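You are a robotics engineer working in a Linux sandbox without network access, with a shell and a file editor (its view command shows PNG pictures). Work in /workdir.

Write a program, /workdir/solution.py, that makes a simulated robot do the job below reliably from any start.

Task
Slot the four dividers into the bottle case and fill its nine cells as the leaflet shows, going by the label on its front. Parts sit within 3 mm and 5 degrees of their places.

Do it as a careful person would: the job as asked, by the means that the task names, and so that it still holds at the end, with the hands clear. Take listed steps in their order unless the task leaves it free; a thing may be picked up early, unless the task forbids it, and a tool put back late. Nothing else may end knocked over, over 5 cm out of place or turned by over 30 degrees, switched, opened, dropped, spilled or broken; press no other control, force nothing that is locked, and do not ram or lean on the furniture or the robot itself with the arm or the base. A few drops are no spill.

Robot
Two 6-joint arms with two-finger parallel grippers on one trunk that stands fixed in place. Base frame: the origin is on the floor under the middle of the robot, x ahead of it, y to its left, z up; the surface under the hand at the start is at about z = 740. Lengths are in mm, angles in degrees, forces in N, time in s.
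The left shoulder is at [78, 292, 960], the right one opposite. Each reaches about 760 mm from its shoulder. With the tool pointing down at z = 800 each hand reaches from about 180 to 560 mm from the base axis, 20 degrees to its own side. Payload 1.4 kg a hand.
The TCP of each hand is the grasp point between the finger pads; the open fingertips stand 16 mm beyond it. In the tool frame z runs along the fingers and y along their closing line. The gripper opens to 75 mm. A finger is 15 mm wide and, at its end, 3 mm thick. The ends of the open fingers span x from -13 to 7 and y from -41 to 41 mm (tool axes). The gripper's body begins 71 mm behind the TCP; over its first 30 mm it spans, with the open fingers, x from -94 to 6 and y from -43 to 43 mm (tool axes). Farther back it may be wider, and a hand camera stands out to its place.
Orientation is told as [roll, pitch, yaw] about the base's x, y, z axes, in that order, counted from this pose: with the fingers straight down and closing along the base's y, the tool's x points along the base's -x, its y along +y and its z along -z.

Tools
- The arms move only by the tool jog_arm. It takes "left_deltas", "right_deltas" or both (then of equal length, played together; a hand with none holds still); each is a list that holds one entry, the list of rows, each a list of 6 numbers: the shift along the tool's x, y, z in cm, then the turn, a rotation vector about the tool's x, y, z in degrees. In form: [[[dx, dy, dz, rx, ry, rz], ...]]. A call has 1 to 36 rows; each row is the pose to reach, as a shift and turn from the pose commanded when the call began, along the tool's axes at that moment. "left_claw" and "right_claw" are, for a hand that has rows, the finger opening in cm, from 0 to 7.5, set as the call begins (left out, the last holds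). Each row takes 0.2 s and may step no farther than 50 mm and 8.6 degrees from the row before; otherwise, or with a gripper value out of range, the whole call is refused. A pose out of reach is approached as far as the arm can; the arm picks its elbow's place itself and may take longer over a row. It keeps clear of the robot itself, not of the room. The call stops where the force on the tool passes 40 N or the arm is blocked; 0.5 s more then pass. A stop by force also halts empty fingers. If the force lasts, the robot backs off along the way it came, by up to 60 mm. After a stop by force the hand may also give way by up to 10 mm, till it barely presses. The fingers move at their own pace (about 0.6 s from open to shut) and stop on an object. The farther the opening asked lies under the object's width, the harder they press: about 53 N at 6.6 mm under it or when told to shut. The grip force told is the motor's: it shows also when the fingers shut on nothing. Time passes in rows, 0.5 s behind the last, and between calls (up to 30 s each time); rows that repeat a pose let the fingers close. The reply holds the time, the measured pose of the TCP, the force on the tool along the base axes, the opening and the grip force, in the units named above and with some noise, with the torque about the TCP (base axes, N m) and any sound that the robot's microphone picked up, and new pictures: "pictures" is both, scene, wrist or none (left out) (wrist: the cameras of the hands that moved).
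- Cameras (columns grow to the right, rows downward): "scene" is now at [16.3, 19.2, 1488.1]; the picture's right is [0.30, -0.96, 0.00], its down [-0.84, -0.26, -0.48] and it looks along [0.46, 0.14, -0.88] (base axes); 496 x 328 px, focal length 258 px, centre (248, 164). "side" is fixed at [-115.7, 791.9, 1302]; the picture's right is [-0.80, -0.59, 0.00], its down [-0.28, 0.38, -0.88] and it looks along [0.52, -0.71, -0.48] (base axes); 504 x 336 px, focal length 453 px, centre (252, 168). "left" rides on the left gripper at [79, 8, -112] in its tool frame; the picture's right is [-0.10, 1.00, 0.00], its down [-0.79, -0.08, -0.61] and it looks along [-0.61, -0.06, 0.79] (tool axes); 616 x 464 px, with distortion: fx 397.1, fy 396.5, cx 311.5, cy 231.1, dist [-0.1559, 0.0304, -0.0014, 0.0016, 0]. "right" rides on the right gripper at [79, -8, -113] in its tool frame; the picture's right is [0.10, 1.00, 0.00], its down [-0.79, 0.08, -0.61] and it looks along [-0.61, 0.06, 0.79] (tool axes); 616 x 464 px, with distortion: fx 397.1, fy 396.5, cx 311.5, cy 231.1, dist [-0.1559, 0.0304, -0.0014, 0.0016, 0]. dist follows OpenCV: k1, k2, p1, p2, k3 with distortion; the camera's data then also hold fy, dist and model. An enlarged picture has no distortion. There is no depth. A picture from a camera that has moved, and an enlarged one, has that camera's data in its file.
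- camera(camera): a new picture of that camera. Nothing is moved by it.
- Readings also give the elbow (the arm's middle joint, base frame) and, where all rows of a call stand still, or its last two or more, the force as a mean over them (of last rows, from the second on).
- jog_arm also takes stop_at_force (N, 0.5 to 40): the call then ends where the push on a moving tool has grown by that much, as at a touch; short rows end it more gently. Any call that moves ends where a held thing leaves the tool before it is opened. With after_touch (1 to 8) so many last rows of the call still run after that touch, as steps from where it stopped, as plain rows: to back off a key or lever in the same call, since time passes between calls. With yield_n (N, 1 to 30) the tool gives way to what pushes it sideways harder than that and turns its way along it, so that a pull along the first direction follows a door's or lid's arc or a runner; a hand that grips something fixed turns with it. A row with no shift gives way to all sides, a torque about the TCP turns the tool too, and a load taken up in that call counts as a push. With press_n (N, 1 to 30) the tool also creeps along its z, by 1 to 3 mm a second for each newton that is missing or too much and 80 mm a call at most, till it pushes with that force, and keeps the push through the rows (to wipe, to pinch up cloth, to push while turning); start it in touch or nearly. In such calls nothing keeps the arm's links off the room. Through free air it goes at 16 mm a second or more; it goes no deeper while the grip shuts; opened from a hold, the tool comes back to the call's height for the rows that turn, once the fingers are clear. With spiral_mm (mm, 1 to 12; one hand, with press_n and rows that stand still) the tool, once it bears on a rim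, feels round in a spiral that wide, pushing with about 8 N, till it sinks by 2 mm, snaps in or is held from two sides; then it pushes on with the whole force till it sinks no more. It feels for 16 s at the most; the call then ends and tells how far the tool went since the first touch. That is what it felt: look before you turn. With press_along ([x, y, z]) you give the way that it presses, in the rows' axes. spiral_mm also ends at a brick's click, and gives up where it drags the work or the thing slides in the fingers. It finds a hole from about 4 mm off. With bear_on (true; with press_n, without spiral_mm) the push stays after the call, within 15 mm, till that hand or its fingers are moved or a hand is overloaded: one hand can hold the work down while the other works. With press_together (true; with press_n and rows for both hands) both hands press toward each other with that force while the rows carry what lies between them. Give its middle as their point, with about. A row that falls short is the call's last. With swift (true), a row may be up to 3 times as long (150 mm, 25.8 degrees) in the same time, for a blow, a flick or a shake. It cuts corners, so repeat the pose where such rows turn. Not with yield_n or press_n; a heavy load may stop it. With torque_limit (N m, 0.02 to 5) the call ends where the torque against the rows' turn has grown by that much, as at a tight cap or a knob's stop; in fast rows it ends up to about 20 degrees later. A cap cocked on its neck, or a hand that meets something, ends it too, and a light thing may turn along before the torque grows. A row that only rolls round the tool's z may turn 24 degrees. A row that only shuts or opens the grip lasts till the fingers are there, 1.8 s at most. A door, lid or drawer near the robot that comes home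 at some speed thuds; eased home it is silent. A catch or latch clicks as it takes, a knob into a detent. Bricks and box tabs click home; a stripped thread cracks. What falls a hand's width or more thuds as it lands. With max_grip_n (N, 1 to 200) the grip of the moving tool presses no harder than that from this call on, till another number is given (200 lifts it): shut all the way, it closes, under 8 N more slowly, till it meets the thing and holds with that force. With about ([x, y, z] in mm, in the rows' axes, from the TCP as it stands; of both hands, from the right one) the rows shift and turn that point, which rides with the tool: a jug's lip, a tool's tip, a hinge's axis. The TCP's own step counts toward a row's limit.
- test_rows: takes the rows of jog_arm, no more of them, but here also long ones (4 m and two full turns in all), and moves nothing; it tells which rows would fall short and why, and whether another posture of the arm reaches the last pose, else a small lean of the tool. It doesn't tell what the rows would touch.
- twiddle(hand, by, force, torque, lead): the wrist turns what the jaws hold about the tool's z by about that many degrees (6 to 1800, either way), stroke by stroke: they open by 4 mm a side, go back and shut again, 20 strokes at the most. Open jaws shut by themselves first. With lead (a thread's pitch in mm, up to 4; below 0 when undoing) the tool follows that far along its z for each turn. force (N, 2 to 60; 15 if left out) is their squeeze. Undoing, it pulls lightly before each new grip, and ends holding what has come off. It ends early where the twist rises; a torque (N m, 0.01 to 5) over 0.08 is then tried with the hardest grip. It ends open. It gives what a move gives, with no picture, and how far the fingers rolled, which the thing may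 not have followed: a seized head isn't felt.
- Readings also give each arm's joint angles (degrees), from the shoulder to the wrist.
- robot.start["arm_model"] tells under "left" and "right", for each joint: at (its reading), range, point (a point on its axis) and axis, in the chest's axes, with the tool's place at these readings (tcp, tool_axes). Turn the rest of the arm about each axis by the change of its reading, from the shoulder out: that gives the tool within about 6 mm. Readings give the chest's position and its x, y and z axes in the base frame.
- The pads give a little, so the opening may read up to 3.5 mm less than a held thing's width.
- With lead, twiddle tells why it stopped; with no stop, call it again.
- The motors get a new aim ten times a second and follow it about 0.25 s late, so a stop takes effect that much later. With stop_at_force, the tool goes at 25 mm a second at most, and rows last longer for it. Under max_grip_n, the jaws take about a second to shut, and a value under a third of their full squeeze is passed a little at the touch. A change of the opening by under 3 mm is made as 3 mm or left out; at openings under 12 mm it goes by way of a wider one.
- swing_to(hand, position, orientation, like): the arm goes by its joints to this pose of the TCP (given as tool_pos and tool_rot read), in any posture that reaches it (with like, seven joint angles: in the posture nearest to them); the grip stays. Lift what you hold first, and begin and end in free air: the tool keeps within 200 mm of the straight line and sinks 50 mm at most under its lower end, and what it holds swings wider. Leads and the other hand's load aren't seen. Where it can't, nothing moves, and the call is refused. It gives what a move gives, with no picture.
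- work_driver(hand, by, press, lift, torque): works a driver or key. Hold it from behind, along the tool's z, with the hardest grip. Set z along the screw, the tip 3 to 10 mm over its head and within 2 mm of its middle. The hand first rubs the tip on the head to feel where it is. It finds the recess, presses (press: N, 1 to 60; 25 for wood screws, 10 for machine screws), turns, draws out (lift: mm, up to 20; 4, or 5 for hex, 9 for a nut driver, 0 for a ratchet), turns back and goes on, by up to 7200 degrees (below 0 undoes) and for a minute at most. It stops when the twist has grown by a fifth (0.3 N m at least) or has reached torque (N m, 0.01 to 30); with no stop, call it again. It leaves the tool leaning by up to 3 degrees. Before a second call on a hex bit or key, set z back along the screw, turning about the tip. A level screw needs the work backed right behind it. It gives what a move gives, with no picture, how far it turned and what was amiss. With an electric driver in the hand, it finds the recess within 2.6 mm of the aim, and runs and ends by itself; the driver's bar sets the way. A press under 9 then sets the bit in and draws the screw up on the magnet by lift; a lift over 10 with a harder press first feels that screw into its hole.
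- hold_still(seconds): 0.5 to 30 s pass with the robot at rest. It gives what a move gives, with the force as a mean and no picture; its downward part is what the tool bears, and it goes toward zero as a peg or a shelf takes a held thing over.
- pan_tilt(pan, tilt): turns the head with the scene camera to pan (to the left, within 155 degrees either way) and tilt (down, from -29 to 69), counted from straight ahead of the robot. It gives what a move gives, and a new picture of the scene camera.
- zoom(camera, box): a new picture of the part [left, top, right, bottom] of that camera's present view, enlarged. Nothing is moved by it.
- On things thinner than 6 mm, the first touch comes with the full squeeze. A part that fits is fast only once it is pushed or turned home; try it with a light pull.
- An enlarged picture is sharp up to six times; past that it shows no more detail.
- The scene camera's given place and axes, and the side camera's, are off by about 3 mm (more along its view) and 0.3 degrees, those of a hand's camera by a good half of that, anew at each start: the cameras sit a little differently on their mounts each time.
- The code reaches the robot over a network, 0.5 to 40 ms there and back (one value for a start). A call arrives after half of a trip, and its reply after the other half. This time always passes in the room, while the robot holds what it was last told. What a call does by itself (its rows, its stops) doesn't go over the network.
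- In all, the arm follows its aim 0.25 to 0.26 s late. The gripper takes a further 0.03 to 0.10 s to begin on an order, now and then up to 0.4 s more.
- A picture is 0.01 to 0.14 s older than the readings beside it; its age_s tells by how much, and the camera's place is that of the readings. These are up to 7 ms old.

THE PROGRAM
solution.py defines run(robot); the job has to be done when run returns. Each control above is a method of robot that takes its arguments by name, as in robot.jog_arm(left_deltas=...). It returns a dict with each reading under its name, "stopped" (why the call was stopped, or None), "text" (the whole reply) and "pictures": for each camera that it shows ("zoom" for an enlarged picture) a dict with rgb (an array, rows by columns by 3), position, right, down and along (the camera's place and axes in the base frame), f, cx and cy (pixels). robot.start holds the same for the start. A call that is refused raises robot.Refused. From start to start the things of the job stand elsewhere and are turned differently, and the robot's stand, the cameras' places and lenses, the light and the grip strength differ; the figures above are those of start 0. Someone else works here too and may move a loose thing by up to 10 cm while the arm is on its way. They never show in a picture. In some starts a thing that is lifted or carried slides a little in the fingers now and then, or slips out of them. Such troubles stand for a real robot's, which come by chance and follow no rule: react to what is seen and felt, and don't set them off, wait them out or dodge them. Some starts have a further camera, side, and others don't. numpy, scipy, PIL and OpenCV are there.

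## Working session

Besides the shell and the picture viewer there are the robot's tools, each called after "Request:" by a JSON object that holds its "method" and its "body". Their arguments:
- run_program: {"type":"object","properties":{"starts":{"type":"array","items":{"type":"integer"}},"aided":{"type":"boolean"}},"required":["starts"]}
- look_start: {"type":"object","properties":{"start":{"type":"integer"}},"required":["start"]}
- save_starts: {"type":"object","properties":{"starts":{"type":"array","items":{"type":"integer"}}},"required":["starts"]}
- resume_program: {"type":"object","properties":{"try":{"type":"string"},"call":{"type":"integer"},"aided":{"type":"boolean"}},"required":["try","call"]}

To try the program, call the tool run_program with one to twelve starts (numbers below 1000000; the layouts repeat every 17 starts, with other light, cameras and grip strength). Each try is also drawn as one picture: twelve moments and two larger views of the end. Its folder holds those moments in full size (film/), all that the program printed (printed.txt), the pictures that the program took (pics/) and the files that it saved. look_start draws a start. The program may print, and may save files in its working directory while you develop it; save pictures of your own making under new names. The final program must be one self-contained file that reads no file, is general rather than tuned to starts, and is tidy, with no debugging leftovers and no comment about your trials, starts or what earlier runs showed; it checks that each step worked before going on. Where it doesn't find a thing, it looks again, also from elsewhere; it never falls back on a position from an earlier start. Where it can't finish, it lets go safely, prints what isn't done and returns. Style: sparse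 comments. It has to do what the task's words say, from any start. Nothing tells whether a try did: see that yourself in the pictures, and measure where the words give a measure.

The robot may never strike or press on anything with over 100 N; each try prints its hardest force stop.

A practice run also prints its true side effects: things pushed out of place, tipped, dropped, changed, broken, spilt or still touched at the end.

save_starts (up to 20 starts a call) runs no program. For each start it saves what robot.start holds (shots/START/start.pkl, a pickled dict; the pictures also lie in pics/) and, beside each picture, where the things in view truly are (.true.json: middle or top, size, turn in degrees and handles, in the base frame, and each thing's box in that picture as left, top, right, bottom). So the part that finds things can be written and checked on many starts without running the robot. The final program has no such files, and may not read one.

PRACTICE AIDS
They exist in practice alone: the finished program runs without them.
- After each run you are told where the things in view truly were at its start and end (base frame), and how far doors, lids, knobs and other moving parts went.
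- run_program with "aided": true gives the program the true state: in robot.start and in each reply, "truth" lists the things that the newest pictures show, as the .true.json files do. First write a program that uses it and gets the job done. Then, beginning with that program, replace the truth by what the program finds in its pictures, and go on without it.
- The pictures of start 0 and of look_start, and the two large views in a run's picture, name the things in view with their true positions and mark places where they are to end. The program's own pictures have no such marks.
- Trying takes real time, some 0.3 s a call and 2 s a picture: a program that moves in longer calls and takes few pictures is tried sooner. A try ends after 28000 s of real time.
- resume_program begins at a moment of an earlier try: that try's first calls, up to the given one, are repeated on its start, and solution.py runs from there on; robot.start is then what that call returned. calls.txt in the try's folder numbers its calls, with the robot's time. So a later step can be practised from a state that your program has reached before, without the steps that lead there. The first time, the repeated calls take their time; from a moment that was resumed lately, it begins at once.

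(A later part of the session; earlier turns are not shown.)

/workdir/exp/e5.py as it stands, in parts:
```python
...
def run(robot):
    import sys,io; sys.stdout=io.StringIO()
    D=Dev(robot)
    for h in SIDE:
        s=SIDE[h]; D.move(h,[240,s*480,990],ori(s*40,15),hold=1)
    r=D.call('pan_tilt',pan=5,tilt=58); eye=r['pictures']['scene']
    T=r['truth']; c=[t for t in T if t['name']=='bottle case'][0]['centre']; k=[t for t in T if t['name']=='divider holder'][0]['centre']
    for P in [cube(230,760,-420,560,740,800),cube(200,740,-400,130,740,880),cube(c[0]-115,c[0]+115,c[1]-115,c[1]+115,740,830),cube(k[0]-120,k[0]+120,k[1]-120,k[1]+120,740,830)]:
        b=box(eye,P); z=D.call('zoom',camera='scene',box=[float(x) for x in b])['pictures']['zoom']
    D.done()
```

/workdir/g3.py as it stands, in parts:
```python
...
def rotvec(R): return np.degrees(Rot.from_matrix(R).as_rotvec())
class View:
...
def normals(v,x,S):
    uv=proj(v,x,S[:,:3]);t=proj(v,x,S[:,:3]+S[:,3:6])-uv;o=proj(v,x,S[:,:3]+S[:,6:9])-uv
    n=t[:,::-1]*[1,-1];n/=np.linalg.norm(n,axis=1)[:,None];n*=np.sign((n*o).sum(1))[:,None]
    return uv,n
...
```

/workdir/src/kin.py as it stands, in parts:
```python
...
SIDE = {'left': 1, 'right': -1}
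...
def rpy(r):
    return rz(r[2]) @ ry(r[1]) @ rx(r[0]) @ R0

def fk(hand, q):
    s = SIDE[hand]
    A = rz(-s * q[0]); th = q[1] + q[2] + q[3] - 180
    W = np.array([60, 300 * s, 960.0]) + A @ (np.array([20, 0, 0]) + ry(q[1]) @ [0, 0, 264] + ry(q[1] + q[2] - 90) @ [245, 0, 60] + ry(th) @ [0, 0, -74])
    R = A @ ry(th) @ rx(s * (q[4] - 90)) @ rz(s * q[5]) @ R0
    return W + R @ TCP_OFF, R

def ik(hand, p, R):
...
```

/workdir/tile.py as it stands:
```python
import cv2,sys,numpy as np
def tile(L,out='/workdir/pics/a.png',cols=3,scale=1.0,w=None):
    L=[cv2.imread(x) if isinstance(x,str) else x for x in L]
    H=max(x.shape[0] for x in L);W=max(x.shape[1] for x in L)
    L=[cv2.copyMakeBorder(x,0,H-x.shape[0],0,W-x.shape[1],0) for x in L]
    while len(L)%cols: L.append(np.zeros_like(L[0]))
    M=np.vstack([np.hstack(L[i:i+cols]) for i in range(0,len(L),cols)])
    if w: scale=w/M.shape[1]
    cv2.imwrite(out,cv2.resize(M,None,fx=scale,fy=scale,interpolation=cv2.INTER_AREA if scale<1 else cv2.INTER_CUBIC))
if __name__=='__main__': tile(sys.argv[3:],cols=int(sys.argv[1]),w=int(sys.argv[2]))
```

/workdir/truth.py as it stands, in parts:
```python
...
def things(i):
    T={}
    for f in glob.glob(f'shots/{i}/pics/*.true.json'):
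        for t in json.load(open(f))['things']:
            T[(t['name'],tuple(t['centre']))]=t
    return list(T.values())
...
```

View /workdir/pics/a.png

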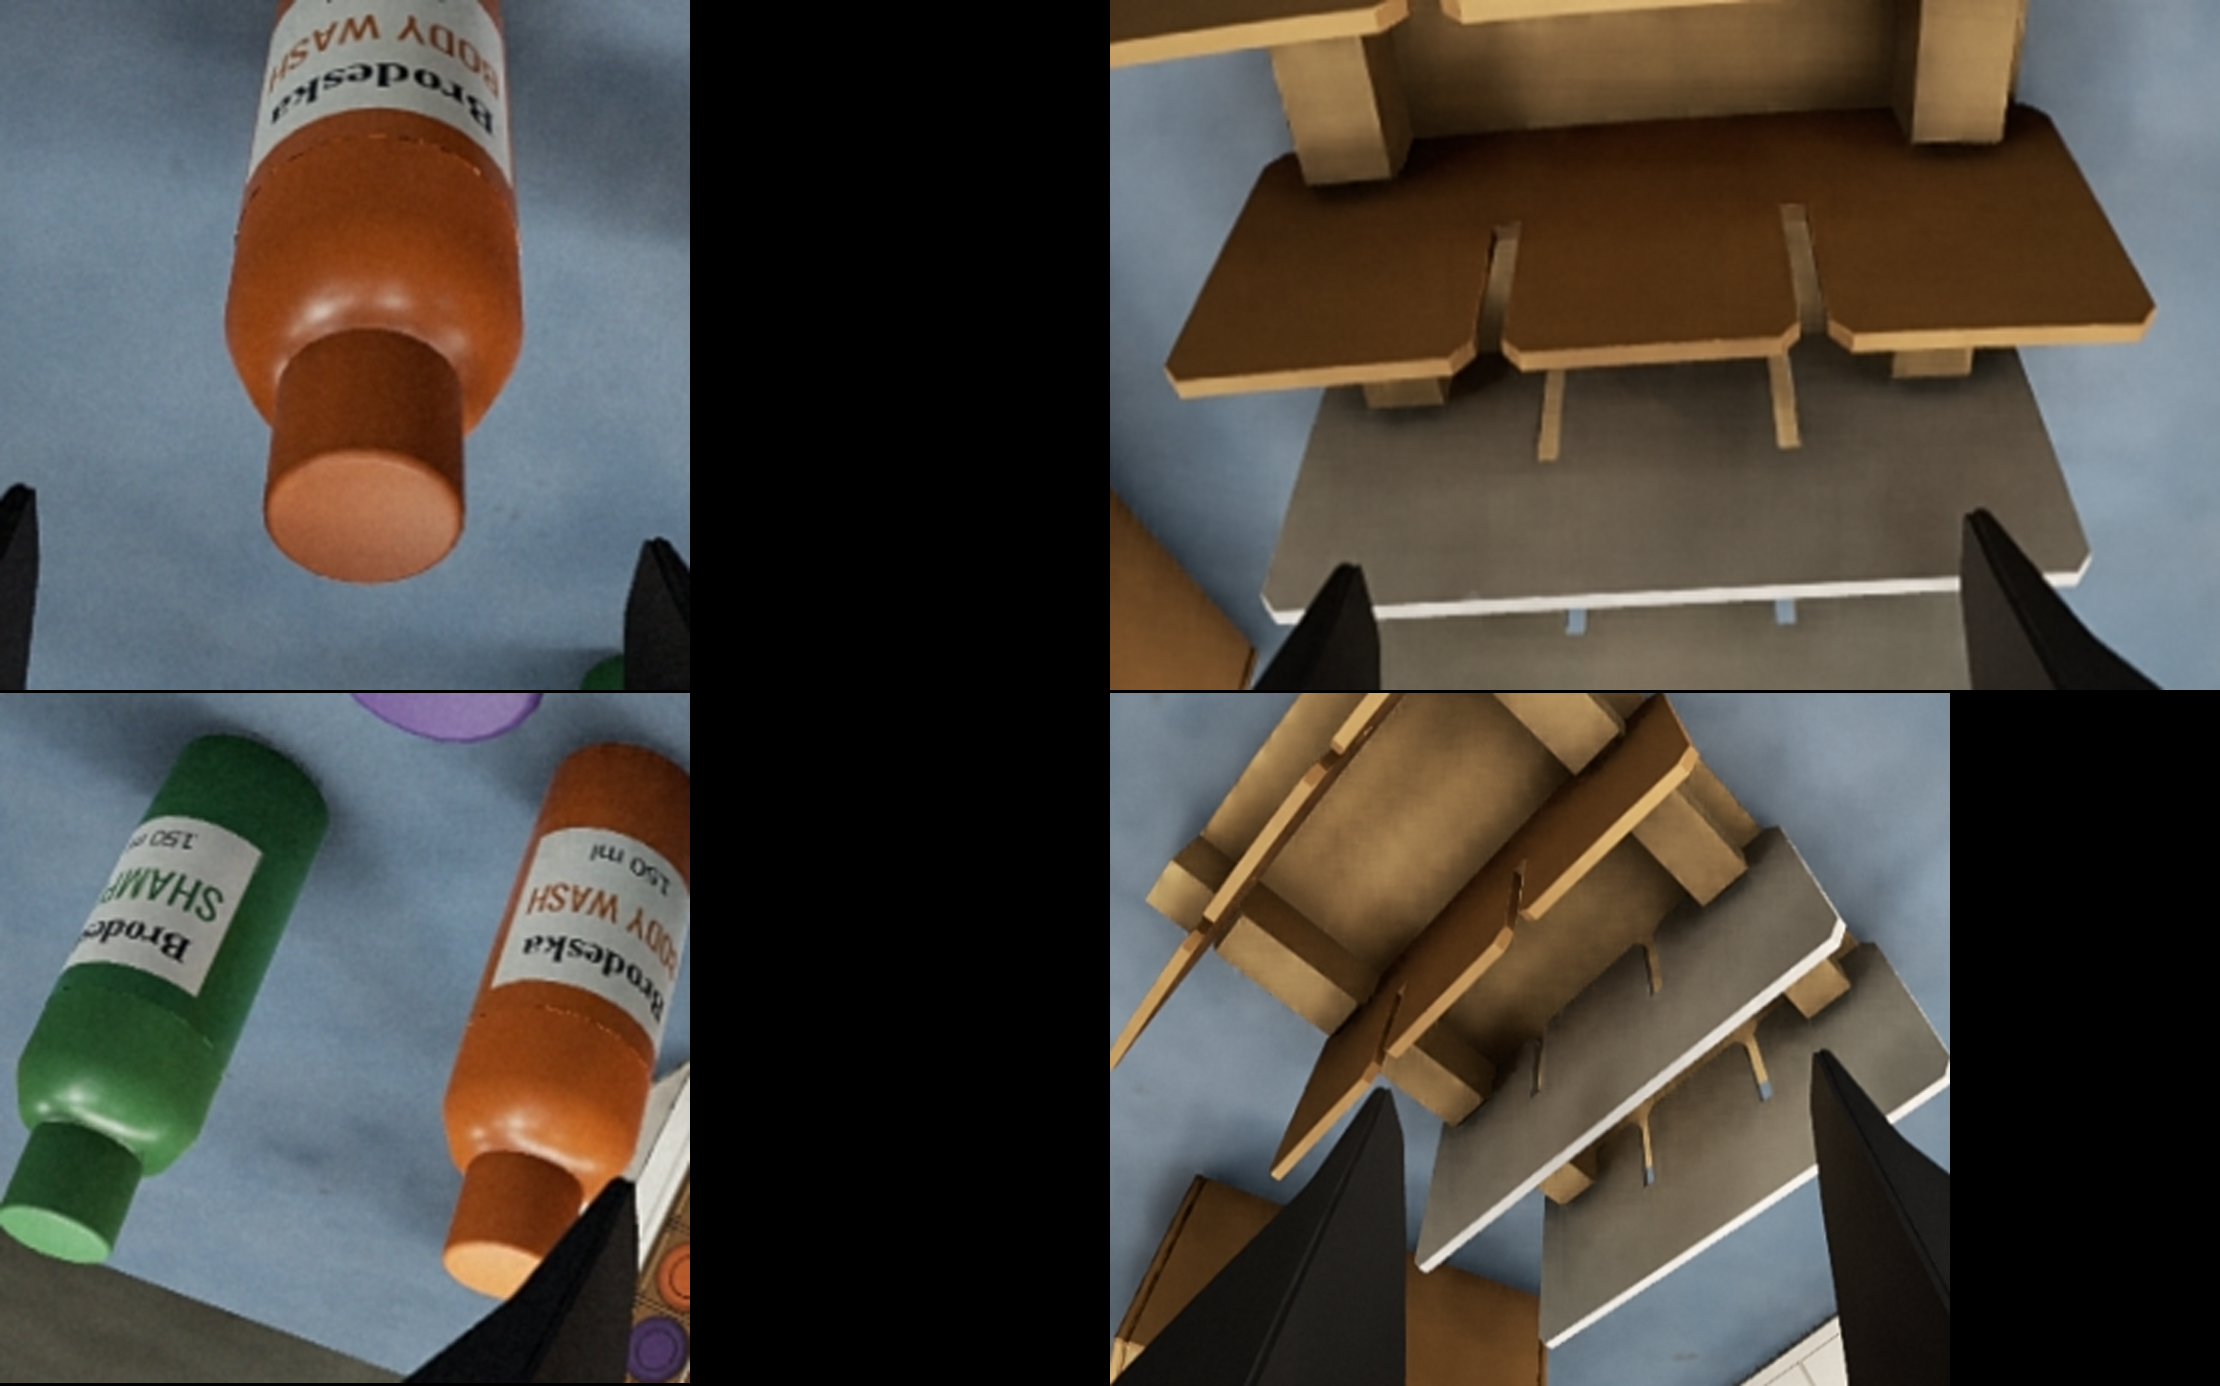

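```bash
cd /workdir; python3 - <<'E'
from g3 import *
for run in('005_start12','003_start0','004_start0'):
  L=pickle.load(open(f'runs/{run}/log.pkl','rb'))
  for h in SIDE:
    M=[];Q=[]
    for e in L:
        if h+'_tool_pos' in e['reply']:
            p=np.array(e['state'][h+'_tool_pos']);R=rpy(e['state'][h+'_tool_rot']); Q.append(ik(h,p,R)[0]-np.delete(e['state'][h+'_joint angles'],2))
        if h in e['reply'].get('pictures',{}):
            v=View(e['reply']['pictures'][h]); M.append(np.r_[R.T@(v.pos-p),rotvec(R.T@v.R)])
    if M: print(run,h,len(M),np.mean(M,0),np.std(M,0),'q',np.median(Q,0),1.48*np.median(abs(Q-np.median(Q,0)),0))
L=pickle.load(open('runs/005_start12/log.pkl','rb'))
print(L[5]['reply']['text'][:900])
print([ (k,v) for k,v in L[5]['reply'].items() if k not in('pictures','text','truth')])
E
```

```text
005_start12 left 35 [  79.29    7.34 -111.98  -28.47  -31.36   91.75] [0.54 0.46 0.24 0.04 0.05 0.03] q [-0.01  0.01 -0.01  0.   -0.03 -0.01] [0.05 0.05 0.05 0.04 0.02 0.06]
005_start12 right 32 [  78.86   -7.29 -111.95  -30.6   -27.71   81.08] [0.38 0.28 0.17 0.04 0.04 0.04] q [ 0.01  0.    0.01 -0.01  0.02 -0.01] [0.03 0.04 0.07 0.05 0.01 0.05]
003_start0 left 11 [  78.95    8.75 -111.75  -28.37  -31.3    91.84] [0.61 0.4  0.1  0.05 0.06 0.04] q [-0.02  0.03 -0.02  0.   -0.    0.02] [0.05 0.04 0.07 0.03 0.04 0.06]
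004_start0 left 16 [  78.74    8.34 -111.77  -28.4   -31.34   91.83] [0.97 0.53 0.33 0.1  0.07 0.06] q [-0.   -0.01  0.   -0.01  0.02 -0.  ] [0.02 0.04 0.05 0.06 0.02 0.04]
004_start0 right 8 [  79.17   -8.47 -112.03  -30.48  -27.65   81.2 ] [0.47 0.09 0.3  0.06 0.04 0.03] q [-0.   -0.03  0.01 -0.   -0.05 -0.03] [0.03 0.02 0.04 0.03 0.04 0.07]
time_s: 25.0
left_tool_pos: [234.4, 476.7, 990.6]
left_tool_rot: [0.7, 1.0, 39.9]
left_wrist_force: [3.9, 2.5, 2.1]
left_torque: [0.02, -0.01, 0.08]
left_gripper_width: 75.1
left_grasp_force: 0.0
left_joint angles: [-44.1, 5.2, 0.0, 96.9, 78.8, 90.8, -4.2]
left_elbow: [92.0, 331.2, 1223.0]
right_tool_pos: [396.5, -3.5, 971.1]
right_tool_rot: [-7.7, -2.9, 92.8]
right_wrist_force: [-7.2, -7.9, -4.3]
right_torque: [0.11, 0.02, 0.0]
right_gripper_width: 40.0
right_grasp_force: 0.0
right_joint angles: [46.6, 42.9, 0.0, 47.6, 81.9, 93.3, -46.1]
right_elbow: [197.0, -155.0, 1152.9]
right joints allow a turn about the tool's z of: [170.0, -70.0]
chest position: [0.0, -0.2, 960.2]
chest axes: [[1.0, 0.0, 0.0], [0.0, 1.0, 0.0], [0.0, 0.0, 1.0]]
head pan, tilt: [6.4, 68.5]
[('stopped', None), ('time_s', 25.0), ('left_tool_pos', [234.4, 476.7, 990.6]), ('left_tool_rot', [0.7, 1.0, 39.9]), ('left_wrist_force', [3.9, 2.5, 2.1]), ('left_torque', [0.02, -0.01, 0.08]), ('left_gripper_width', 75.1), ('left_grasp_force', 0.0), ('left_joint angles', [-44.1, 5.2, 0.0, 96.9, 78.8, 90.8, -4.2]), ('left_elbow', [92.0, 331.2, 1223.0]), ('right_tool_pos', [396.5, -3.5, 971.1]), ('right_tool_rot', [-7.7, -2.9, 92.8]), ('right_wrist_force', [-7.2, -7.9, -4.3]), ('right_torque', [0.11, 0.02, 0.0]), ('right_gripper_width', 40.0), ('right_grasp_force', 0.0), ('right_joint angles', [46.6, 42.9, 0.0, 47.6, 81.9, 93.3, -46.1]), ('right_elbow', [197.0, -155.0, 1152.9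]), ("right joints allow a turn about the tool's z of", [170.0, -70.0]), ('chest position', [0.0, -0.2, 960.2]), ('chest axes', [[1.0, 0.0, 0.0], [0.0, 1.0, 0.0], [0.0, 0.0, 1.0]]), ('head pan, tilt', [6.4, 68.5])]
```

```bash
cd /workdir; python3 - <<'E'
from g3 import *
L=pickle.load(open(f'runs/005_start12/log.pkl','rb'))
for h in SIDE:
    A=[];B=[];C=[]
    for e in L:
        if h in e['reply'].get('pictures',{}):
            p=np.array(e['state'][h+'_tool_pos']);R=rpy(e['state'][h+'_tool_rot']); v=View(e['reply']['pictures'][h]); pj,Rj=fk(h,np.delete(e['state'][h+'_joint angles'],2))
            A.append(np.r_[R.T@(v.pos-p),rotvec(R.T@v.R)]);B.append(np.r_[Rj.T@(v.pos-pj),rotvec(Rj.T@v.R)]);C.append(np.r_[R.T@(pj-p),rotvec(R.T@Rj)])
            if h=='left' and len(A)<22: print(e['n'],e['tag'],A[-1][:3],B[-1][:3],'world',v.pos-p-R@[79.3,7.3,-112],(e['q']-e['q0']).round(1))
    print(h,'cam-tool',np.std(A,0),'cam-joint',np.std(B,0),'tool-joint',np.std(C,0))
# idle arm
P=np.array([[*e['reply']['left_tool_pos'],*e['reply']['left_tool_rot'],*e['reply']['left_joint angles']] for e in L[2:25]]); print(P[:12])
E
```

```text
63 view [  78.58    7.16 -111.72] [  78.55    7.2  -112.15] world [ 0.09 -0.77 -0.08] [ 57.2  -3.8   9.5 -29.   -8.8 -58.5]
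65 view [  79.62    8.2  -111.66] [  79.47    8.02 -111.97] world [-0.91 -0.32 -0.3 ] [  0.4  12.7 -13.    6.6  -6.   80.4]
66 view [  79.18    7.15 -112.17] [  79.45    7.28 -111.97] world [ 0.14 -0.11  0.18] [ 14.    3.8 -12.9  16.5  18.7 -58.9]
67 view [  80.      7.65 -111.95] [  79.99    7.7  -112.04] world [-0.69 -0.33 -0.2 ] [12.9 -6.2  2.5 -3.7  9.1 52.4]
69 back [  80.02    7.55 -112.45] [  80.2     8.03 -111.99] world [-0.72 -0.42  0.31] [-2.5  2.6 -2.3  2.5 -2.  -2.3]
73 view [  79.61    8.02 -111.94] [  79.53    7.95 -111.89] world [-0.75  0.01 -0.21] [-15.8 -13.7  25.6 -17.8 -14.3  -2.1]
74 view [  79.72    8.09 -111.78] [  79.63    7.84 -111.91] world [-0.9  -0.16 -0.16] [ -7.7  31.5 -37.4  18.7  -8.   -3.1]
75 view [  79.39    7.27 -112.23] [  79.28    7.15 -112.45] world [-0.12 -0.05  0.21] [ 13.4  -5.6   4.2   2.2  27.1 -71.3]
76 view [  79.05    6.94 -111.74] [  78.79    6.71 -111.79] world [-0.02 -0.46 -0.21] [ -5.8 -14.   23.2 -14.4 -16.7 -30.1]
78 back [  78.84    6.84 -111.65] [  78.84    6.53 -111.64] world [ 0.07 -0.69 -0.27] [ 2.4  2.7 -2.6  2.7  2.   2.3]
82 view [  78.3     6.89 -111.79] [  78.68    7.26 -111.99] world [-0.23 -1.06 -0.15] [ -8.5  -8.6  15.1 -19.3   2.4 -51.2]
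83 view [  79.22    6.52 -112.05] [  79.26    6.65 -112.02] world [-0.32 -0.71  0.04] [ 24.3 -10.    2.2  12.4   7.4  76.5]
84 view [  78.76    7.25 -111.7 ] [  78.7     7.2  -111.98] world [ 0.14 -0.6  -0.03] [-49.1   1.7   7.   -8.9 -30.1 -90.3]
85 view [  78.59    7.04 -111.75] [  79.03    7.05 -111.75] world [ 0.14 -0.78  0.02] [ 11.9  23.1 -36.7  29.4   4.5  24.8]
87 back [  78.81    7.39 -111.62] [  79.03    7.21 -111.97] world [ 0.32 -0.48 -0.25] [-2.6 -2.8  2.7 -0.9 -2.  -2. ]
91 view [  78.93    6.68 -112.45] [  78.84    6.48 -112.2 ] world [-0.17 -0.76  0.35] [ 26.8 -42.4  45.1 -20.7  34.7  51.4]
92 view [  79.33    6.95 -111.83] [  79.46    6.82 -111.85] world [-0.02 -0.39 -0.08] [-13.3  40.1 -35.3   7.7 -29.   22.2]
93 view [  79.44    6.6  -112.12] [  79.41    6.82 -111.92] world [-0.43 -0.58  0.04] [  7.2 -36.6  38.5 -19.4  16.  -17.1]
94 view [  78.66    7.15 -111.93] [  78.95    7.   -111.63] world [ 0.4  -0.52  0.05] [-17.2  42.3 -55.8  32.4 -13.8 -33.3]
96 back [  78.42    7.13 -112.03] [  78.97    6.92 -111.75] world [ 0.56 -0.67  0.2 ] [ 2.4 -2.4  2.5  0.5  2.   2.3]
100 view [  79.22    7.02 -112.1 ] [  79.54    6.86 -112.04] world [-0.09 -0.24  0.17] [  2.6 -52.4  69.  -37.6  -3.2  22.1]
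left cam-tool [0.54 0.46 0.24 0.04 0.05 0.03] cam-joint [0.48 0.5  0.24 0.04 0.05 0.04] tool-joint [0.2  0.26 0.24 0.05 0.04 0.05]
right cam-tool [0.38 0.28 0.17 0.04 0.04 0.04] cam-joint [0.48 0.27 0.25 0.06 0.05 0.05] tool-joint [0.28 0.22 0.22 0.04 0.05 0.06]
[[234.8 476.6 990.9   0.7   1.   39.9 -44.    5.3   0.   96.8  78.9  90.8  -4.2]
 [234.6 476.6 990.8   0.7   1.   39.9 -44.1   5.2   0.   96.8  78.8  90.8  -4.2]
 [234.4 476.6 990.8   0.7   1.   39.9 -44.1   5.2   0.   96.9  78.8  90.8  -4.2]
 [234.4 476.7 990.6   0.7   1.   39.9 -44.1   5.2   0.   96.9  78.8  90.8  -4.2]
 [234.2 476.7 990.6   0.7   1.   39.9 -44.1   5.2   0.   97.   78.8  90.8  -4.2]
 [234.2 476.7 990.6   0.7   1.   39.9 -44.1   5.2   0.   97.   78.8  90.8  -4.2]
 [234.2 476.7 990.6   0.7   1.   39.9 -44.1   5.1   0.   97.   78.8  90.8  -4.2]
 [234.1 476.7 990.6   0.7   1.   39.9 -44.1   5.1   0.   97.   78.8  90.8  -4.2]
 [234.1 476.7 990.6   0.7   1.   39.9 -44.1   5.1   0.   97.   78.8  90.8  -4.2]
 [234.  476.7 990.6   0.7   1.   39.9 -44.1   5.1   0.   97.   78.8  90.8  -4.2]
 [234.  476.6 990.6   0.7   1.   39.9 -44.2   5.1   0.   97.   78.8  90.8  -4.2]
 [233.9 476.6 990.6   0.7   1.   39.9 -44.2   5.1   0.   97.   78.8  90.8  -4.2]]
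```

```bash
mkdir -p /workdir/lib && cd /workdir && cat > lib/a_geo.py <<'E'
"""Slot four dividers into the bottle case and fill its nine cells as the leaflet shows.

Every thing has an edge model that is fitted to the head and wrist pictures. One Kalman filter
holds the places of the things together with the errors of the arms and the cameras.
Lengths are in mm, angles in degrees; poses are 4 x 4 matrices, often in batches.
"""
from contextlib import contextmanager

import cv2
import numpy as np
from numpy.linalg import inv, norm
from scipy.spatial.transform import Rotation

X, Y, Z = 0, 1, 2
TABLE = 740.0


# Geometry

def shift(x, y, z):
    p = np.stack(np.broadcast_arrays(x, y, z), -1)
    T = np.broadcast_to(np.eye(4), p.shape[:-1] + (4, 4)).copy()
    T[..., :3, 3] = p
    return T


def turn(axis, degrees):
    a = np.radians(degrees)
    i, j = (axis + 1) % 3, (axis + 2) % 3
    T = np.broadcast_to(np.eye(4), np.shape(a) + (4, 4)).copy()
    T[..., i, i] = T[..., j, j] = np.cos(a)
    T[..., j, i] = np.sin(a)
    T[..., i, j] = -np.sin(a)
    return T


def motion(d):
    """The pose for a shift and a rotation vector; twist is its inverse."""
    T = shift(d[..., 0], d[..., 1], d[..., 2])
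    T[..., :3, :3] = Rotation.from_rotvec(np.radians(d[..., 3:])).as_matrix()
    return T


def twist(T):
    turned = np.degrees(Rotation.from_matrix(T[..., :3, :3]).as_rotvec())
    return np.concatenate([T[..., :3, 3], turned], -1)


def apply(T, points):
    return points @ np.swapaxes(T[..., :3, :3], -1, -2) + T[..., None, :3, 3]


def origin(T):
    return T[..., :3, 3]


def bearing(v):
    return np.degrees(np.arctan2(v[..., 1], v[..., 0]))


def wrap(degrees, period=360):
    return (degrees + period / 2) % period - period / 2


def grid(*axes):
    return np.stack(np.meshgrid(*axes, indexing='ij'), -1).reshape(-1, len(axes)).astype(float)


def covariance(sigmas, frame=np.eye(4)):
    """Covariance of a twist whose independent parts are given in another frame."""
    R, p = frame[:3, :3], origin(frame)
    A = np.block([[R, np.radians(np.cross(p, R.T).T)], [np.zeros((3, 3)), R]])
    return A * np.square(sigmas) @ A.T


# Solids are convex, each a set of 14 planes with outward normals.

def solid(planes):
    planes = np.resize(np.array(planes, float), (14, 4))
    return planes / norm(planes[:, :3], axis=1, keepdims=True)


def block(x0, x1, y0, y1, z0, z1):
    return solid([(-1, 0, 0, x0), (1, 0, 0, -x1), (0, -1, 0, y0), (0, 1, 0, -y1),
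                  (0, 0, -1, z0), (0, 0, 1, -z1)])


def prism(z0, z1, r0, r1):
    slope = (r0 - r1) / (z1 - z0)
    sides = [(np.cos(a), np.sin(a), slope, -r0 - slope * z0) for a in np.arange(12) * np.pi / 6]
    return solid(sides + [(0, 0, -1, z0), (0, 0, 1, -z1)])


def rod(a, b, radius):
    d = b - a
    T = shift(*a) @ turn(Z, bearing(d)) @ turn(Y, np.degrees(np.arccos(d[2] / norm(d))))
    return prism(0, norm(d), radius, radius) @ inv(T)


def grown(solids, margin):
    return solids - [0, 0, 0, margin]


def distance(solids, points):
    """For each point, a lower bound of its distance from the solids."""
    flat = np.float32(points).reshape(-1, 3)
    planes = np.float32(solids)
    nearest = np.full(len(flat), np.inf, np.float32)
    for s in planes:
        np.minimum(nearest, (s[:, :3] @ flat.T + s[:, 3:]).max(0), out=nearest)
    return nearest.reshape(points.shape[:-1])


def hidden(solids, points, eye):
    a = solids[..., :3] @ points.T + solids[..., 3:]
    b = (solids[..., :3] @ eye + solids[..., 3])[..., None]
    t = a / np.where(a == b, 1, a - b)
    enter = np.where(a > 0, np.where(b > 0, 2, t), 0).max(1)
    leave = np.where((a <= 0) & (b > 0), t, 1).min(1)
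    return (enter < leave).any(0)


E
cat > lib/b_view.py <<'E'
# Pictures

# Directions in the feature space (brightness, red against blue, green against both).
LIGHT, WARM, ANY = (1, 0, 0), (0, 1, 0), (0, 0, 0)
HUES = {'green': (0, 0, 1.3), 'orange': (0, 0.6, -1), 'purple': (0, 0, -1.3)}


def camera_pose(picture):
    T = shift(*picture['position'])
    axes = np.transpose([picture['right'], picture['down'], picture['along']])
    T[:3, :3] = Rotation.from_matrix(axes).as_matrix()
    return T


def sample(image, uv):
    flat = np.float32(uv).reshape(-1, uv.shape[-2], 2)
    values = cv2.remap(image, flat, None, cv2.INTER_LINEAR, borderMode=cv2.BORDER_REPLICATE)
    return values.reshape(uv.shape[:-1] + image.shape[2:])


class View:
    """A picture, with the camera's pose as a function of the filter's state."""

    def __init__(self, picture, pose):
        self.pose = pose
        self.rgb = np.float32(picture['rgb'])
        self.size = np.array(self.rgb.shape[1::-1])
        self.focal = np.array([picture['f'], picture.get('fy', picture['f'])])
        self.centre = np.array([picture['cx'], picture['cy']])
        self.dist = picture.get('dist')
        r, g, b = cv2.split(self.rgb)
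        total = r + g + b + 30
        self.features = cv2.merge([np.log(total), 3 * (r - b) / total, 3 * (2 * g - r - b) / total / 2])
        self.slopes = {}

    def project(self, points):
        xy = points[..., :2] / np.maximum(points[..., 2:], 1)
        if self.dist is not None:
            k1, k2, p1, p2, k3 = self.dist
            x, y = xy[..., 0], xy[..., 1]
            r = np.minimum(x * x + y * y, 2)
            g = 1 + r * (k1 + r * (k2 + r * k3)) + 2 * (p1 * y + p2 * x)
            xy = np.stack([x * g + p2 * r, y * g + p1 * r], -1)
        return xy * self.focal + self.centre

    def contains(self, uv, border=3):
        return ((uv > border) & (uv < self.size - 1 - border)).all(-1)

    def trace(self, T, edges):
        """Where edge points fall, and their normals there toward the brighter or hued side."""
        p = edges[:, :3]
        uv, ahead, aside = self.project(apply(T, np.stack([p, p + edges[:, 3:6], p + edges[:, 6:9]])))
        n = (ahead - uv)[:, ::-1] * [1, -1]
        n *= np.where((n * (aside - uv)).sum(1, keepdims=True) < 0, -1, 1)
        return uv, n / (norm(n, axis=1, keepdims=True) + 1e-9)

    def strength(self, uv, n, kinds, blur):
        """From 0 to 1, how well the blurred picture shows such edges at these places."""
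        if blur not in self.slopes:
            soft = cv2.GaussianBlur(self.features, (0, 0), blur)
            self.slopes[blur] = [cv2.Sobel(soft, -1, d, 1 - d, scale=0.31 * np.hypot(blur, 1)) for d in (1, 0)]
        gx, gy = (sample(g, uv) for g in self.slopes[blur])
        nx, ny = np.float32(n.T[..., None])
        across, along = contrast(gx * nx + gy * ny, kinds), contrast(gx * ny - gy * nx, kinds)
        return np.clip((across - 0.6 * abs(along)) / 0.4, 0, 1) * self.contains(uv, 0)

    def match(self, uv, n, kinds, radius):
        """The offset along each normal to the edge in the picture, and whether there is one."""
        def profile(image, middle, steps):
            line = middle[:, None] + steps[:, None] * n[:, None]
            return sum(sample(image, line + o * (n[:, ::-1] * [1, -1])[:, None]) for o in (-1.5, 0, 1.5)) / 3

        steps = np.arange(-radius - 2, radius + 2.1, 0.5)
        f = profile(self.features, uv, steps)
        g = contrast(f[:, 4:] - f[:, :-4], kinds[:, None])
        g, before, after, steps = g[:, 1:-1], g[:, :-2], g[:, 2:], steps[3:-3]
        score = ((g > before) & (g >= after) & (g > 0.1)) * np.minimum(g, 0.5) * np.exp(-(steps / radius) ** 2)
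        offset = steps[score.argmax(1)]

        # The logarithm shifts edges toward their dark side, so finish on the plain colours.
        steps = np.arange(-2.25, 2.3, 0.25)
        f = profile(self.rgb, uv + offset[:, None] * n, steps)
        f = (f * (f[:, 15] - f[:, 3])[:, None]).sum(2)
        g = np.maximum(f[:, 4:] - f[:, :-4], 0)
        g = np.maximum(g - g.max(1, keepdims=True) / 2, 0) + 1e-6
        return offset + g @ steps[2:-2] / g.sum(1), score.max(1) > 0


def contrast(change, kinds):
    kinds = np.float32(kinds)
    signed = np.einsum('...k,...k->...', change, kinds)
    if kinds.any(-1).all():
        return signed
    return np.where(kinds.any(-1), signed, 0.6 * np.sqrt(np.einsum('...k,...k->...', change, change)))


E
cat > lib/c_things.py <<'E'
# Things. Each has its origin in the middle of its underside.

def edge(a, b, side, kind, count):
    """Rows of point, tangent, the side that has more of the feature, and that feature."""
    a, b = np.array(a, float), np.array(b, float)
    points = a + (np.arange(count)[:, None] + 0.5) / count * (b - a)
    return np.hstack([points, np.tile([*(b - a) / norm(b - a), *side, *kind], (count, 1))])


def placed(T, edges):
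    R = T[:3, :3].T
    return np.hstack([apply(T, edges[:, :3]), edges[:, 3:6] @ R, edges[:, 6:9] @ R, edges[:, 9:]])


def seen_from(T, eye):
    return (eye - origin(T)) @ T[:3, :3]


class Thing:
    def __init__(self, world, colour=None):
        self.world, self.colour = world, colour
        self.slot = world.allot(np.zeros(6))
        self.parent = self.nominal = None

    def pose(self, x=None):
        x = self.world.x if x is None else x
        T = self.nominal @ motion(x[..., self.slot])
        return T if self.parent is None else self.parent.pose(x) @ T

    def put(self, T, spread, parent=None):
        self.parent = parent
        self.nominal = T if parent is None else inv(parent.pose()) @ T
        self.world.reset(self.slot, spread)

    def sliding(self, mm, degrees=0, T=None):
        """The spread of a thing that may have slid and turned on the table."""
        T = self.pose() if T is None else T
        middle = apply(T, np.array([[0, 0, self.height / 2]]))[0]
        return covariance([mm, mm, 0.02, 0.01, 0.01, degrees], inv(T) @ shift(*middle))

    def parts(self):
        return [t for t in self.world.things if t.parent is self and t.nominal is not None]


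class Case(Thing):
    """The label is on the side toward -y."""
    half, height, wall, inside, rim, floor, groove = 79.5, 86.0, 76.0, 70.75, 82.0, 4.0, 24.1
    solids = np.array([b @ turn(Z, 90 * k) for k in range(4) for b in (
        block(inside, half, -half, half, 0, rim), block(wall, half, -half, half, 0, height))])

    def edges(self, eye):
        w, h, i, rows = self.half, self.height, self.inside, []
        for k in range(4):
            T = turn(Z, 90 * k)
            e, side = seen_from(T, eye), []
            if e[0] > w:
                side.append(edge((w, -75, 0), (w, 75, 0), (0, 0, 1), WARM, 20))
            side.append(edge((w, -75, h), (w, 75, h), (-1, 0, 0), LIGHT if e[0] > w else WARM, 20))
            if (e[0] > w) != (e[1] > w):
                side.append(edge((w, w, 5), (w, w, 80), (-1, -1, 0), WARM, 10))
            for c in (-48, 0, 48):
                side.append(edge((i, c - 16, self.rim), (i, c + 16, self.rim), (1, 0, 0), LIGHT, 5))
                if e[0] < 0:
                    side.append(edge((i, c - 16, self.floor), (i, c + 16, self.floor), (-1, 0, 0), LIGHT, 3))
            if e[0] < 30 and not self.parts():
                for y, d in grid((-self.groove, self.groove), (-1, 1)):
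                    if d * (e[1] - y) > 0:
                        side.append(edge((i, y + 2.1 * d, 10), (i, y + 2.1 * d, 72), (0, d, 0), LIGHT, 8))
            rows.append(placed(T, np.vstack(side)))
        return np.vstack(rows)


class Divider(Thing):
    half, height = 75.0, 78.0
    solids = np.array([block(-half, half, -1.5, 1.5, 0, height)])

    def edges(self, eye):
        w, h, brown = self.half, self.height, self.colour == 'brown'
        s = 1.5 if eye[1] > 0 else -1.5
        rows = [edge((-66, s, 0), (66, s, 0), (0, 0, 1), ANY, 8)]
        for c in (-50, 0, 50):
            rows.append(edge((c - 18, s, h), (c + 18, s, h), (0, -s, 0), LIGHT, 6))
            rows.append(edge((c - 18, -s, h), (c + 18, -s, h), (0, s, 0), (0.7, 0.7, 0) if brown else LIGHT, 6))
        for d in (-1, 1):
            y = -s if d * eye[0] > w else s
            rows.append(edge((d * w, y, 10), (d * w, y, h - 6), (-d, 0, 0), ANY, 10))
            if d * eye[0] < w:
                x, z = (w, h - 3) if d * eye[0] + eye[2] > w + h else (w - 3, h)
                rows.append(edge((d * x, -0.6, z), (d * x, 0.6, z), (-d, 0, -1), (0.7, 0.7, 0), 3))
        return np.vstack(rows)


class Rack(Thing):
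    """The dividers stand along x."""
    height, base = 28.0, 6.0
    slots = shift(0, np.array([-75, -25, 25, 75]), base)
    solids = np.array([block(-70, 70, -95, 95, 0, base),
                       block(-63, -47, -95, 95, 0, height), block(47, 63, -95, 95, 0, height)])

    def edges(self, eye):
        rows = []
        for k, (a, b) in enumerate([(70, 95), (95, 70)] * 2):
            T = turn(Z, 90 * k)
            z = 0 if seen_from(T, eye)[0] > a else self.base
            rows.append(placed(T, edge((a, 4 - b, z), (a, b - 4, z), (-1, 0, 1), WARM, 16)))
        for part in self.parts():
            rows.append(placed(part.nominal, part.edges(seen_from(part.nominal, eye))))
        return np.vstack(rows)


class Bottle(Thing):
    radius, height, cap, neck, shoulder = 21.0, 137.0, 12.0, 116.0, 103.0
    solids = np.array([prism(0, shoulder, radius, radius), prism(shoulder, neck, radius, cap),
                       prism(neck, height, cap, cap)])

    def edges(self, eye):
        hue, rows = HUES[self.colour], []
        away = max(norm(eye[:2]), self.radius + 1)
        for r, z0, z1, count in ((self.radius, 3, 96, 20), (self.cap, self.neck + 3, self.height - 2, 6)):
            for d in (-1, 1):
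                T = turn(Z, d * np.degrees(np.arccos(r / away)))
                rows.append(placed(T, edge((r, 0, z0), (r, 0, z1), (-1, 0, 0), hue, count)))
        for a in range(-170, 180, 20):
            T, ring = turn(Z, a), []
            facing = away * np.cos(np.radians(a))
            if (facing > self.cap) != (eye[2] > self.height):
                ring.append((self.cap, self.height, -1, -1, hue))
            elif facing > self.cap:
                ring.append((self.cap, self.height, -1, 1, ANY))
            if facing > self.cap and eye[2] > self.height:
                ring.append((self.cap, self.neck, 1, -1, LIGHT))
            if (facing > self.radius) == (eye[2] > 0):
                ring.append((self.radius, 0, -1, 1, hue))
            rows += [placed(T, edge((r, -1, z), (r, 1, z), (dr, 0, dz), kind, 1)) for r, z, dr, dz, kind in ring]
        return placed(turn(Z, bearing(eye)), np.vstack(rows))


class Leaflet(Thing):
    """Its origin is the middle of the sheet's lower edge; it leans back toward +y."""
    height, half, lean = 297.0, 210.0, 27.0
    solids = np.array([block(-half, half, 0, 40, -20, height) @ turn(X, lean)])

    def edges(self, eye):
        w, paper = self.half, (1, 0.7, 0)
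        rows = [edge((-w, 0, 0), (w, 0, 0), (0, 0, 1), paper, 40)]
        rows += [edge((d * w, 0, 0), (d * w, 0, 200), (-d, 0, 0), paper, 20) for d in (-1, 1)]
        return placed(turn(X, -self.lean), np.vstack(rows))


E
cat > lib/d_world.py <<'E'
# Estimation

class World:
    """An extended Kalman filter over the places of the things and the errors of the robot."""

    def __init__(self):
        self.x, self.P = np.zeros(0), np.zeros((0, 0))
        self.things, self.arms = [], []
        self.random = np.random.default_rng(0)
        self.jitter = self.allot(np.zeros(6))

    def allot(self, sigmas):
        n, m = len(self.x), len(sigmas)
        self.x, self.P = np.pad(self.x, (0, m)), np.pad(self.P, (0, m))
        self.P[n:, n:] = np.diag(np.square(sigmas))
        return slice(n, n + m)

    def add(self, kind, colour=None):
        self.things.append(kind(self, colour))
        return self.things[-1]

    def reset(self, slot, spread):
        self.fade(slot, 0, spread)

    def fade(self, slot, keep, spread):
        self.x[slot] *= keep
        self.P[slot] *= keep
        self.P[:, slot] *= keep
        self.P[slot, slot] += (1 - keep ** 2) * spread

    def loosen(self, thing, spread):
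        self.P[thing.slot, thing.slot] += spread

    def view(self, picture, pose):
        self.reset(self.jitter, covariance([0.1] * 3 + [0.04 if 'dist' in picture else 0.005] * 3))
        return View(picture, lambda x: pose(x) @ motion(x[..., self.jitter]))

    def solids(self, things, x=None):
        known = [t.solids @ inv(t.pose(x)) for t in things if t.nominal is not None]
        return np.concatenate(known + [np.zeros((0, 14, 4))])

    def blockers(self, thing, x):
        """What may hide the thing, in the world's frame; its own body is drawn in a little."""
        own = [thing] + (thing.parts() if isinstance(thing, Rack) else [])
        others = [t for t in self.things if t not in own]
        return np.concatenate([grown(self.solids(own, x), -1.2), grown(self.solids(others, x), 1.0)]
                              + [grown(arm.solids(x), 2.0) for arm in self.arms])

    def outline(self, view, thing, x):
        camera, T = view.pose(x), thing.pose(x)
        edges = thing.edges(seen_from(T, origin(camera)))
        points = apply(T, edges[:, :3])
        edges = edges[~hidden(self.blockers(thing, x), points, origin(camera))]
        return edges[view.contains(view.project(apply(inv(camera) @ T, edges[:, :3])))]

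    def linearise(self, view, thing, x):
        steps = x + 1e-3 * np.eye(len(x) + 1, len(x), -1)
        T = inv(view.pose(steps)) @ thing.pose(steps)
        return T[0], twist(inv(T[0]) @ T[1:]).T / 1e-3

    def search(self, view, thing, P):
        """A coarse search among the states that the filter finds likely."""
        edges = self.outline(view, thing, self.x)
        if len(edges) < 10:
            return self.x
        edges = edges[::1 + len(edges) // 130]
        T, A = self.linearise(view, thing, self.x)
        n, J = view.trace(T, edges)[1], sensitivity(view, T, edges)
        variances, axes = np.linalg.eigh(A @ P @ A.T + 1e-8 * np.eye(6))
        L = P @ A.T @ axes / np.sqrt(variances)
        _, pixels, directions = np.linalg.svd(J @ A @ L / np.sqrt(len(J)), full_matrices=False)
        L = L @ directions.T
        best, radius = np.zeros((1, 6)), pixels[0]
        count = int(np.clip(60 * np.prod(np.maximum(pixels / 2, 1)), 300, 5000))
        while radius > 0.7:
            noise = self.random.normal(size=(count, 6)) * np.minimum(1.2, 1.2 * radius / (pixels + 1e-9))
            z = np.vstack([best, np.resize(best, noise.shape) + noise])
            states = self.x + z @ L.T
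            uv = view.project(apply(inv(view.pose(states)) @ thing.pose(states), edges[:, :3]))
            blur = 4 if radius > 10 else 2 if radius > 3 else 1
            score = view.strength(uv, n, edges[:, 9:], blur).mean(1) - 0.003 * (z * z).sum(1)
            best, radius, count = z[np.argsort(-score)[:20]], radius / 2, min(count, 800)
        return self.x + L @ best[0]

    def fit(self, view, thing, spread=0):
        """The share and the number of edge points that agree, and the state that follows."""
        P = self.P.copy()
        P[thing.slot, thing.slot] += spread
        x = self.search(view, thing, P)
        for radius in (4, 3, 2, 2):
            edges = self.outline(view, thing, x)
            if len(edges) < 10:
                return 0, 0, self.x, P
            T, A = self.linearise(view, thing, x)
            offset, found = view.match(*view.trace(T, edges), edges[:, 9:], radius)
            J, S, before = sensitivity(view, T, edges), A @ P @ A.T, A @ (self.x - x)
            rest = offset
            for _ in range(4):
                w = found / (1 + (4 * rest / radius) ** 2) / 0.7 ** 2
                # Blur may move all edges in or out alike.
                B = (J - w @ J / (w.sum() + 0.2 ** -2)).T * w
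                K = inv(np.eye(6) + B @ J @ S)
                pull = K @ B @ (offset - J @ before)
                rest = offset - J @ (before + S @ pull)
            x = self.x + P @ A.T @ pull
        agree = found & (abs(rest) < 1.0)
        P = P - P @ A.T @ K @ B @ J @ A @ P
        return agree.mean(), agree.sum(), x, (P + P.T) / 2

    def observe(self, view, thing, spread=0, share=0.55, count=15):
        """Updates the filter if the picture shows the thing about where it is thought to be."""
        agreeing, number, x, P = self.fit(view, thing, spread)
        if agreeing < share or number < count:
            return False
        self.x, self.P = x, P
        return True

    def scan(self, view, thing, spots, attitudes, count, apart):
        """The poses on the table, among the given ones, that best suit the edges in the picture."""
        camera = view.pose(self.x)
        to_camera, scores, poses = inv(camera), [], []
        cells, member = np.unique(spots[:, :2] // 120, axis=0, return_inverse=True)
        for cell in range(len(cells)):
            group = spots[member.ravel() == cell]
            middle = group.mean(0)
            for attitude in attitudes:
                T = shift(*middle) @ attitude
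                thing.put(T, 0)
                edges = self.outline(view, thing, self.x)
                if len(edges) < 20:
                    continue
                edges = edges[::1 + len(edges) // 100]
                uv = view.project(apply(to_camera, apply(T, edges[:, :3]) + (group - middle)[:, None]))
                score = view.strength(uv, view.trace(to_camera @ T, edges)[1], edges[:, 9:], 1).mean(1)
                keep = np.argsort(-score)[:60]
                scores += list(score[keep])
                poses += list(shift(*group[keep].T) @ attitude)
        thing.nominal = None
        chosen = []
        for i in np.argsort(scores)[::-1]:
            if len(chosen) < count and all(norm(origin(poses[i] - T)) > apart for T in chosen):
                chosen.append(poses[i])
        return chosen


def sensitivity(view, T, edges):
    """How far each edge point moves along its normal for a twist of the thing."""
    uv, n = view.trace(T, edges)
    moved = view.project(apply(T @ motion(1e-3 * np.eye(6)), edges[:, :3]))
    return ((moved - uv) * n).sum(2).T / 1e-3


E
cat > dv.py <<'E'
"""dev helpers (offline)"""
import glob,pickle,time,sys
SRC=''.join(open(f).read() for f in sorted(glob.glob('/workdir/lib/[a-y]_*.py')))
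exec(compile(SRC,'lib','exec'))
from tile import tile
np.set_printoptions(precision=2,suppress=True,linewidth=200)
def overlay(W,view,things,x=None,scale=2,im=None):
    x=W.x if x is None else x
    if im is None: im=cv2.resize(np.uint8(view.rgb[:,:,::-1]),None,fx=scale,fy=scale,interpolation=cv2.INTER_CUBIC)
    for t in things:
        if t.nominal is None: continue
        E=W.outline(view,t,x)
        if not len(E): continue
        uv,n=view.trace(inv(view.pose(x))@t.pose(x),E); o,f=view.match(uv,n,E[:,9:],2)
        for u,g in zip(uv,f&(abs(o)<1)): cv2.circle(im,tuple(np.int32(((u+.5)*scale-.5)*16)),16,(0,255,0) if g else (0,0,255),-1,cv2.LINE_AA,4)
    return im
E
cat > t1.py <<'E'
from dv import *
D=pickle.load(open('survey.pkl','rb'))
def truth_world(d):
    W=World(); head=W.allot([3,3,5,.3,.3,.3]); T=d['truth']
    def P(t,z): return shift(t['centre'][0],t['centre'][1],z)@turn(Z,t['yaw'])
    for t in T:
        if t['name']=='bottle case': c=W.add(Case); c.put(P(t,740),covariance([.3,.3,0,0,0,.3]))
        if t['name']=='divider holder':
            r=W.add(Rack); r.put(P(t,740),covariance([.3,.3,0,0,0,.3]))
            for S,col in zip(r.slots,['brown']*2+['white']*2): W.add(Divider,col).put(r.pose()@S,covariance([.5,.5,.1,1,.1,.3]),r)
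        if t['name'].endswith('bottle') and t['centre'][2]>800:
            W.add(Bottle,{'sham':'green','body':'orange','hand':'purple'}[t['name'][:4]]).put(P(t,740),covariance([.3,.3,0,0,0,0]))
    return W,lambda p:W.view(p,lambda x,C=camera_pose(p):C@motion(x[...,head]))
if __name__=='__main__':
  ims=[]
  for i in map(int,sys.argv[1:]):
    W,mk=truth_world(D[i]); V=D[i]['views']
    for k,kinds in((3,Case),(2,Bottle),(4,Rack),(1,Thing)):
        v=mk(V[k]); out=[]
        for t in W.things:
            if isinstance(t,kinds) and not isinstance(t,Divider):
                t0=time.time(); q,n,x,P=W.fit(v,t); out.append('%.2f/%d'%(q,n))
                if q>.4: W.x,W.P=x,P
        print(i,k,out,W.x[6:12],'%.2fs'%(time.time()-t0))
        ims.append(overlay(W,v,[t for t in W.things if not isinstance(t,Divider)]))
  tile(ims[:4],cols=2)
E
python3 t1.py 0 5 10
```

```text
Traceback (most recent call last):
  File "/workdir/t1.py", line 1, in <module>
    from dv import *
  File "/workdir/dv.py", line 4, in <module>
    exec(compile(SRC,'lib','exec'))
    ~~~~^^^^^^^^^^^^^^^^^^^^^^^^^^^
  File "lib", line 263, in <module>
  File "lib", line 267, in Case
NameError: name 'inside' is not defined
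```

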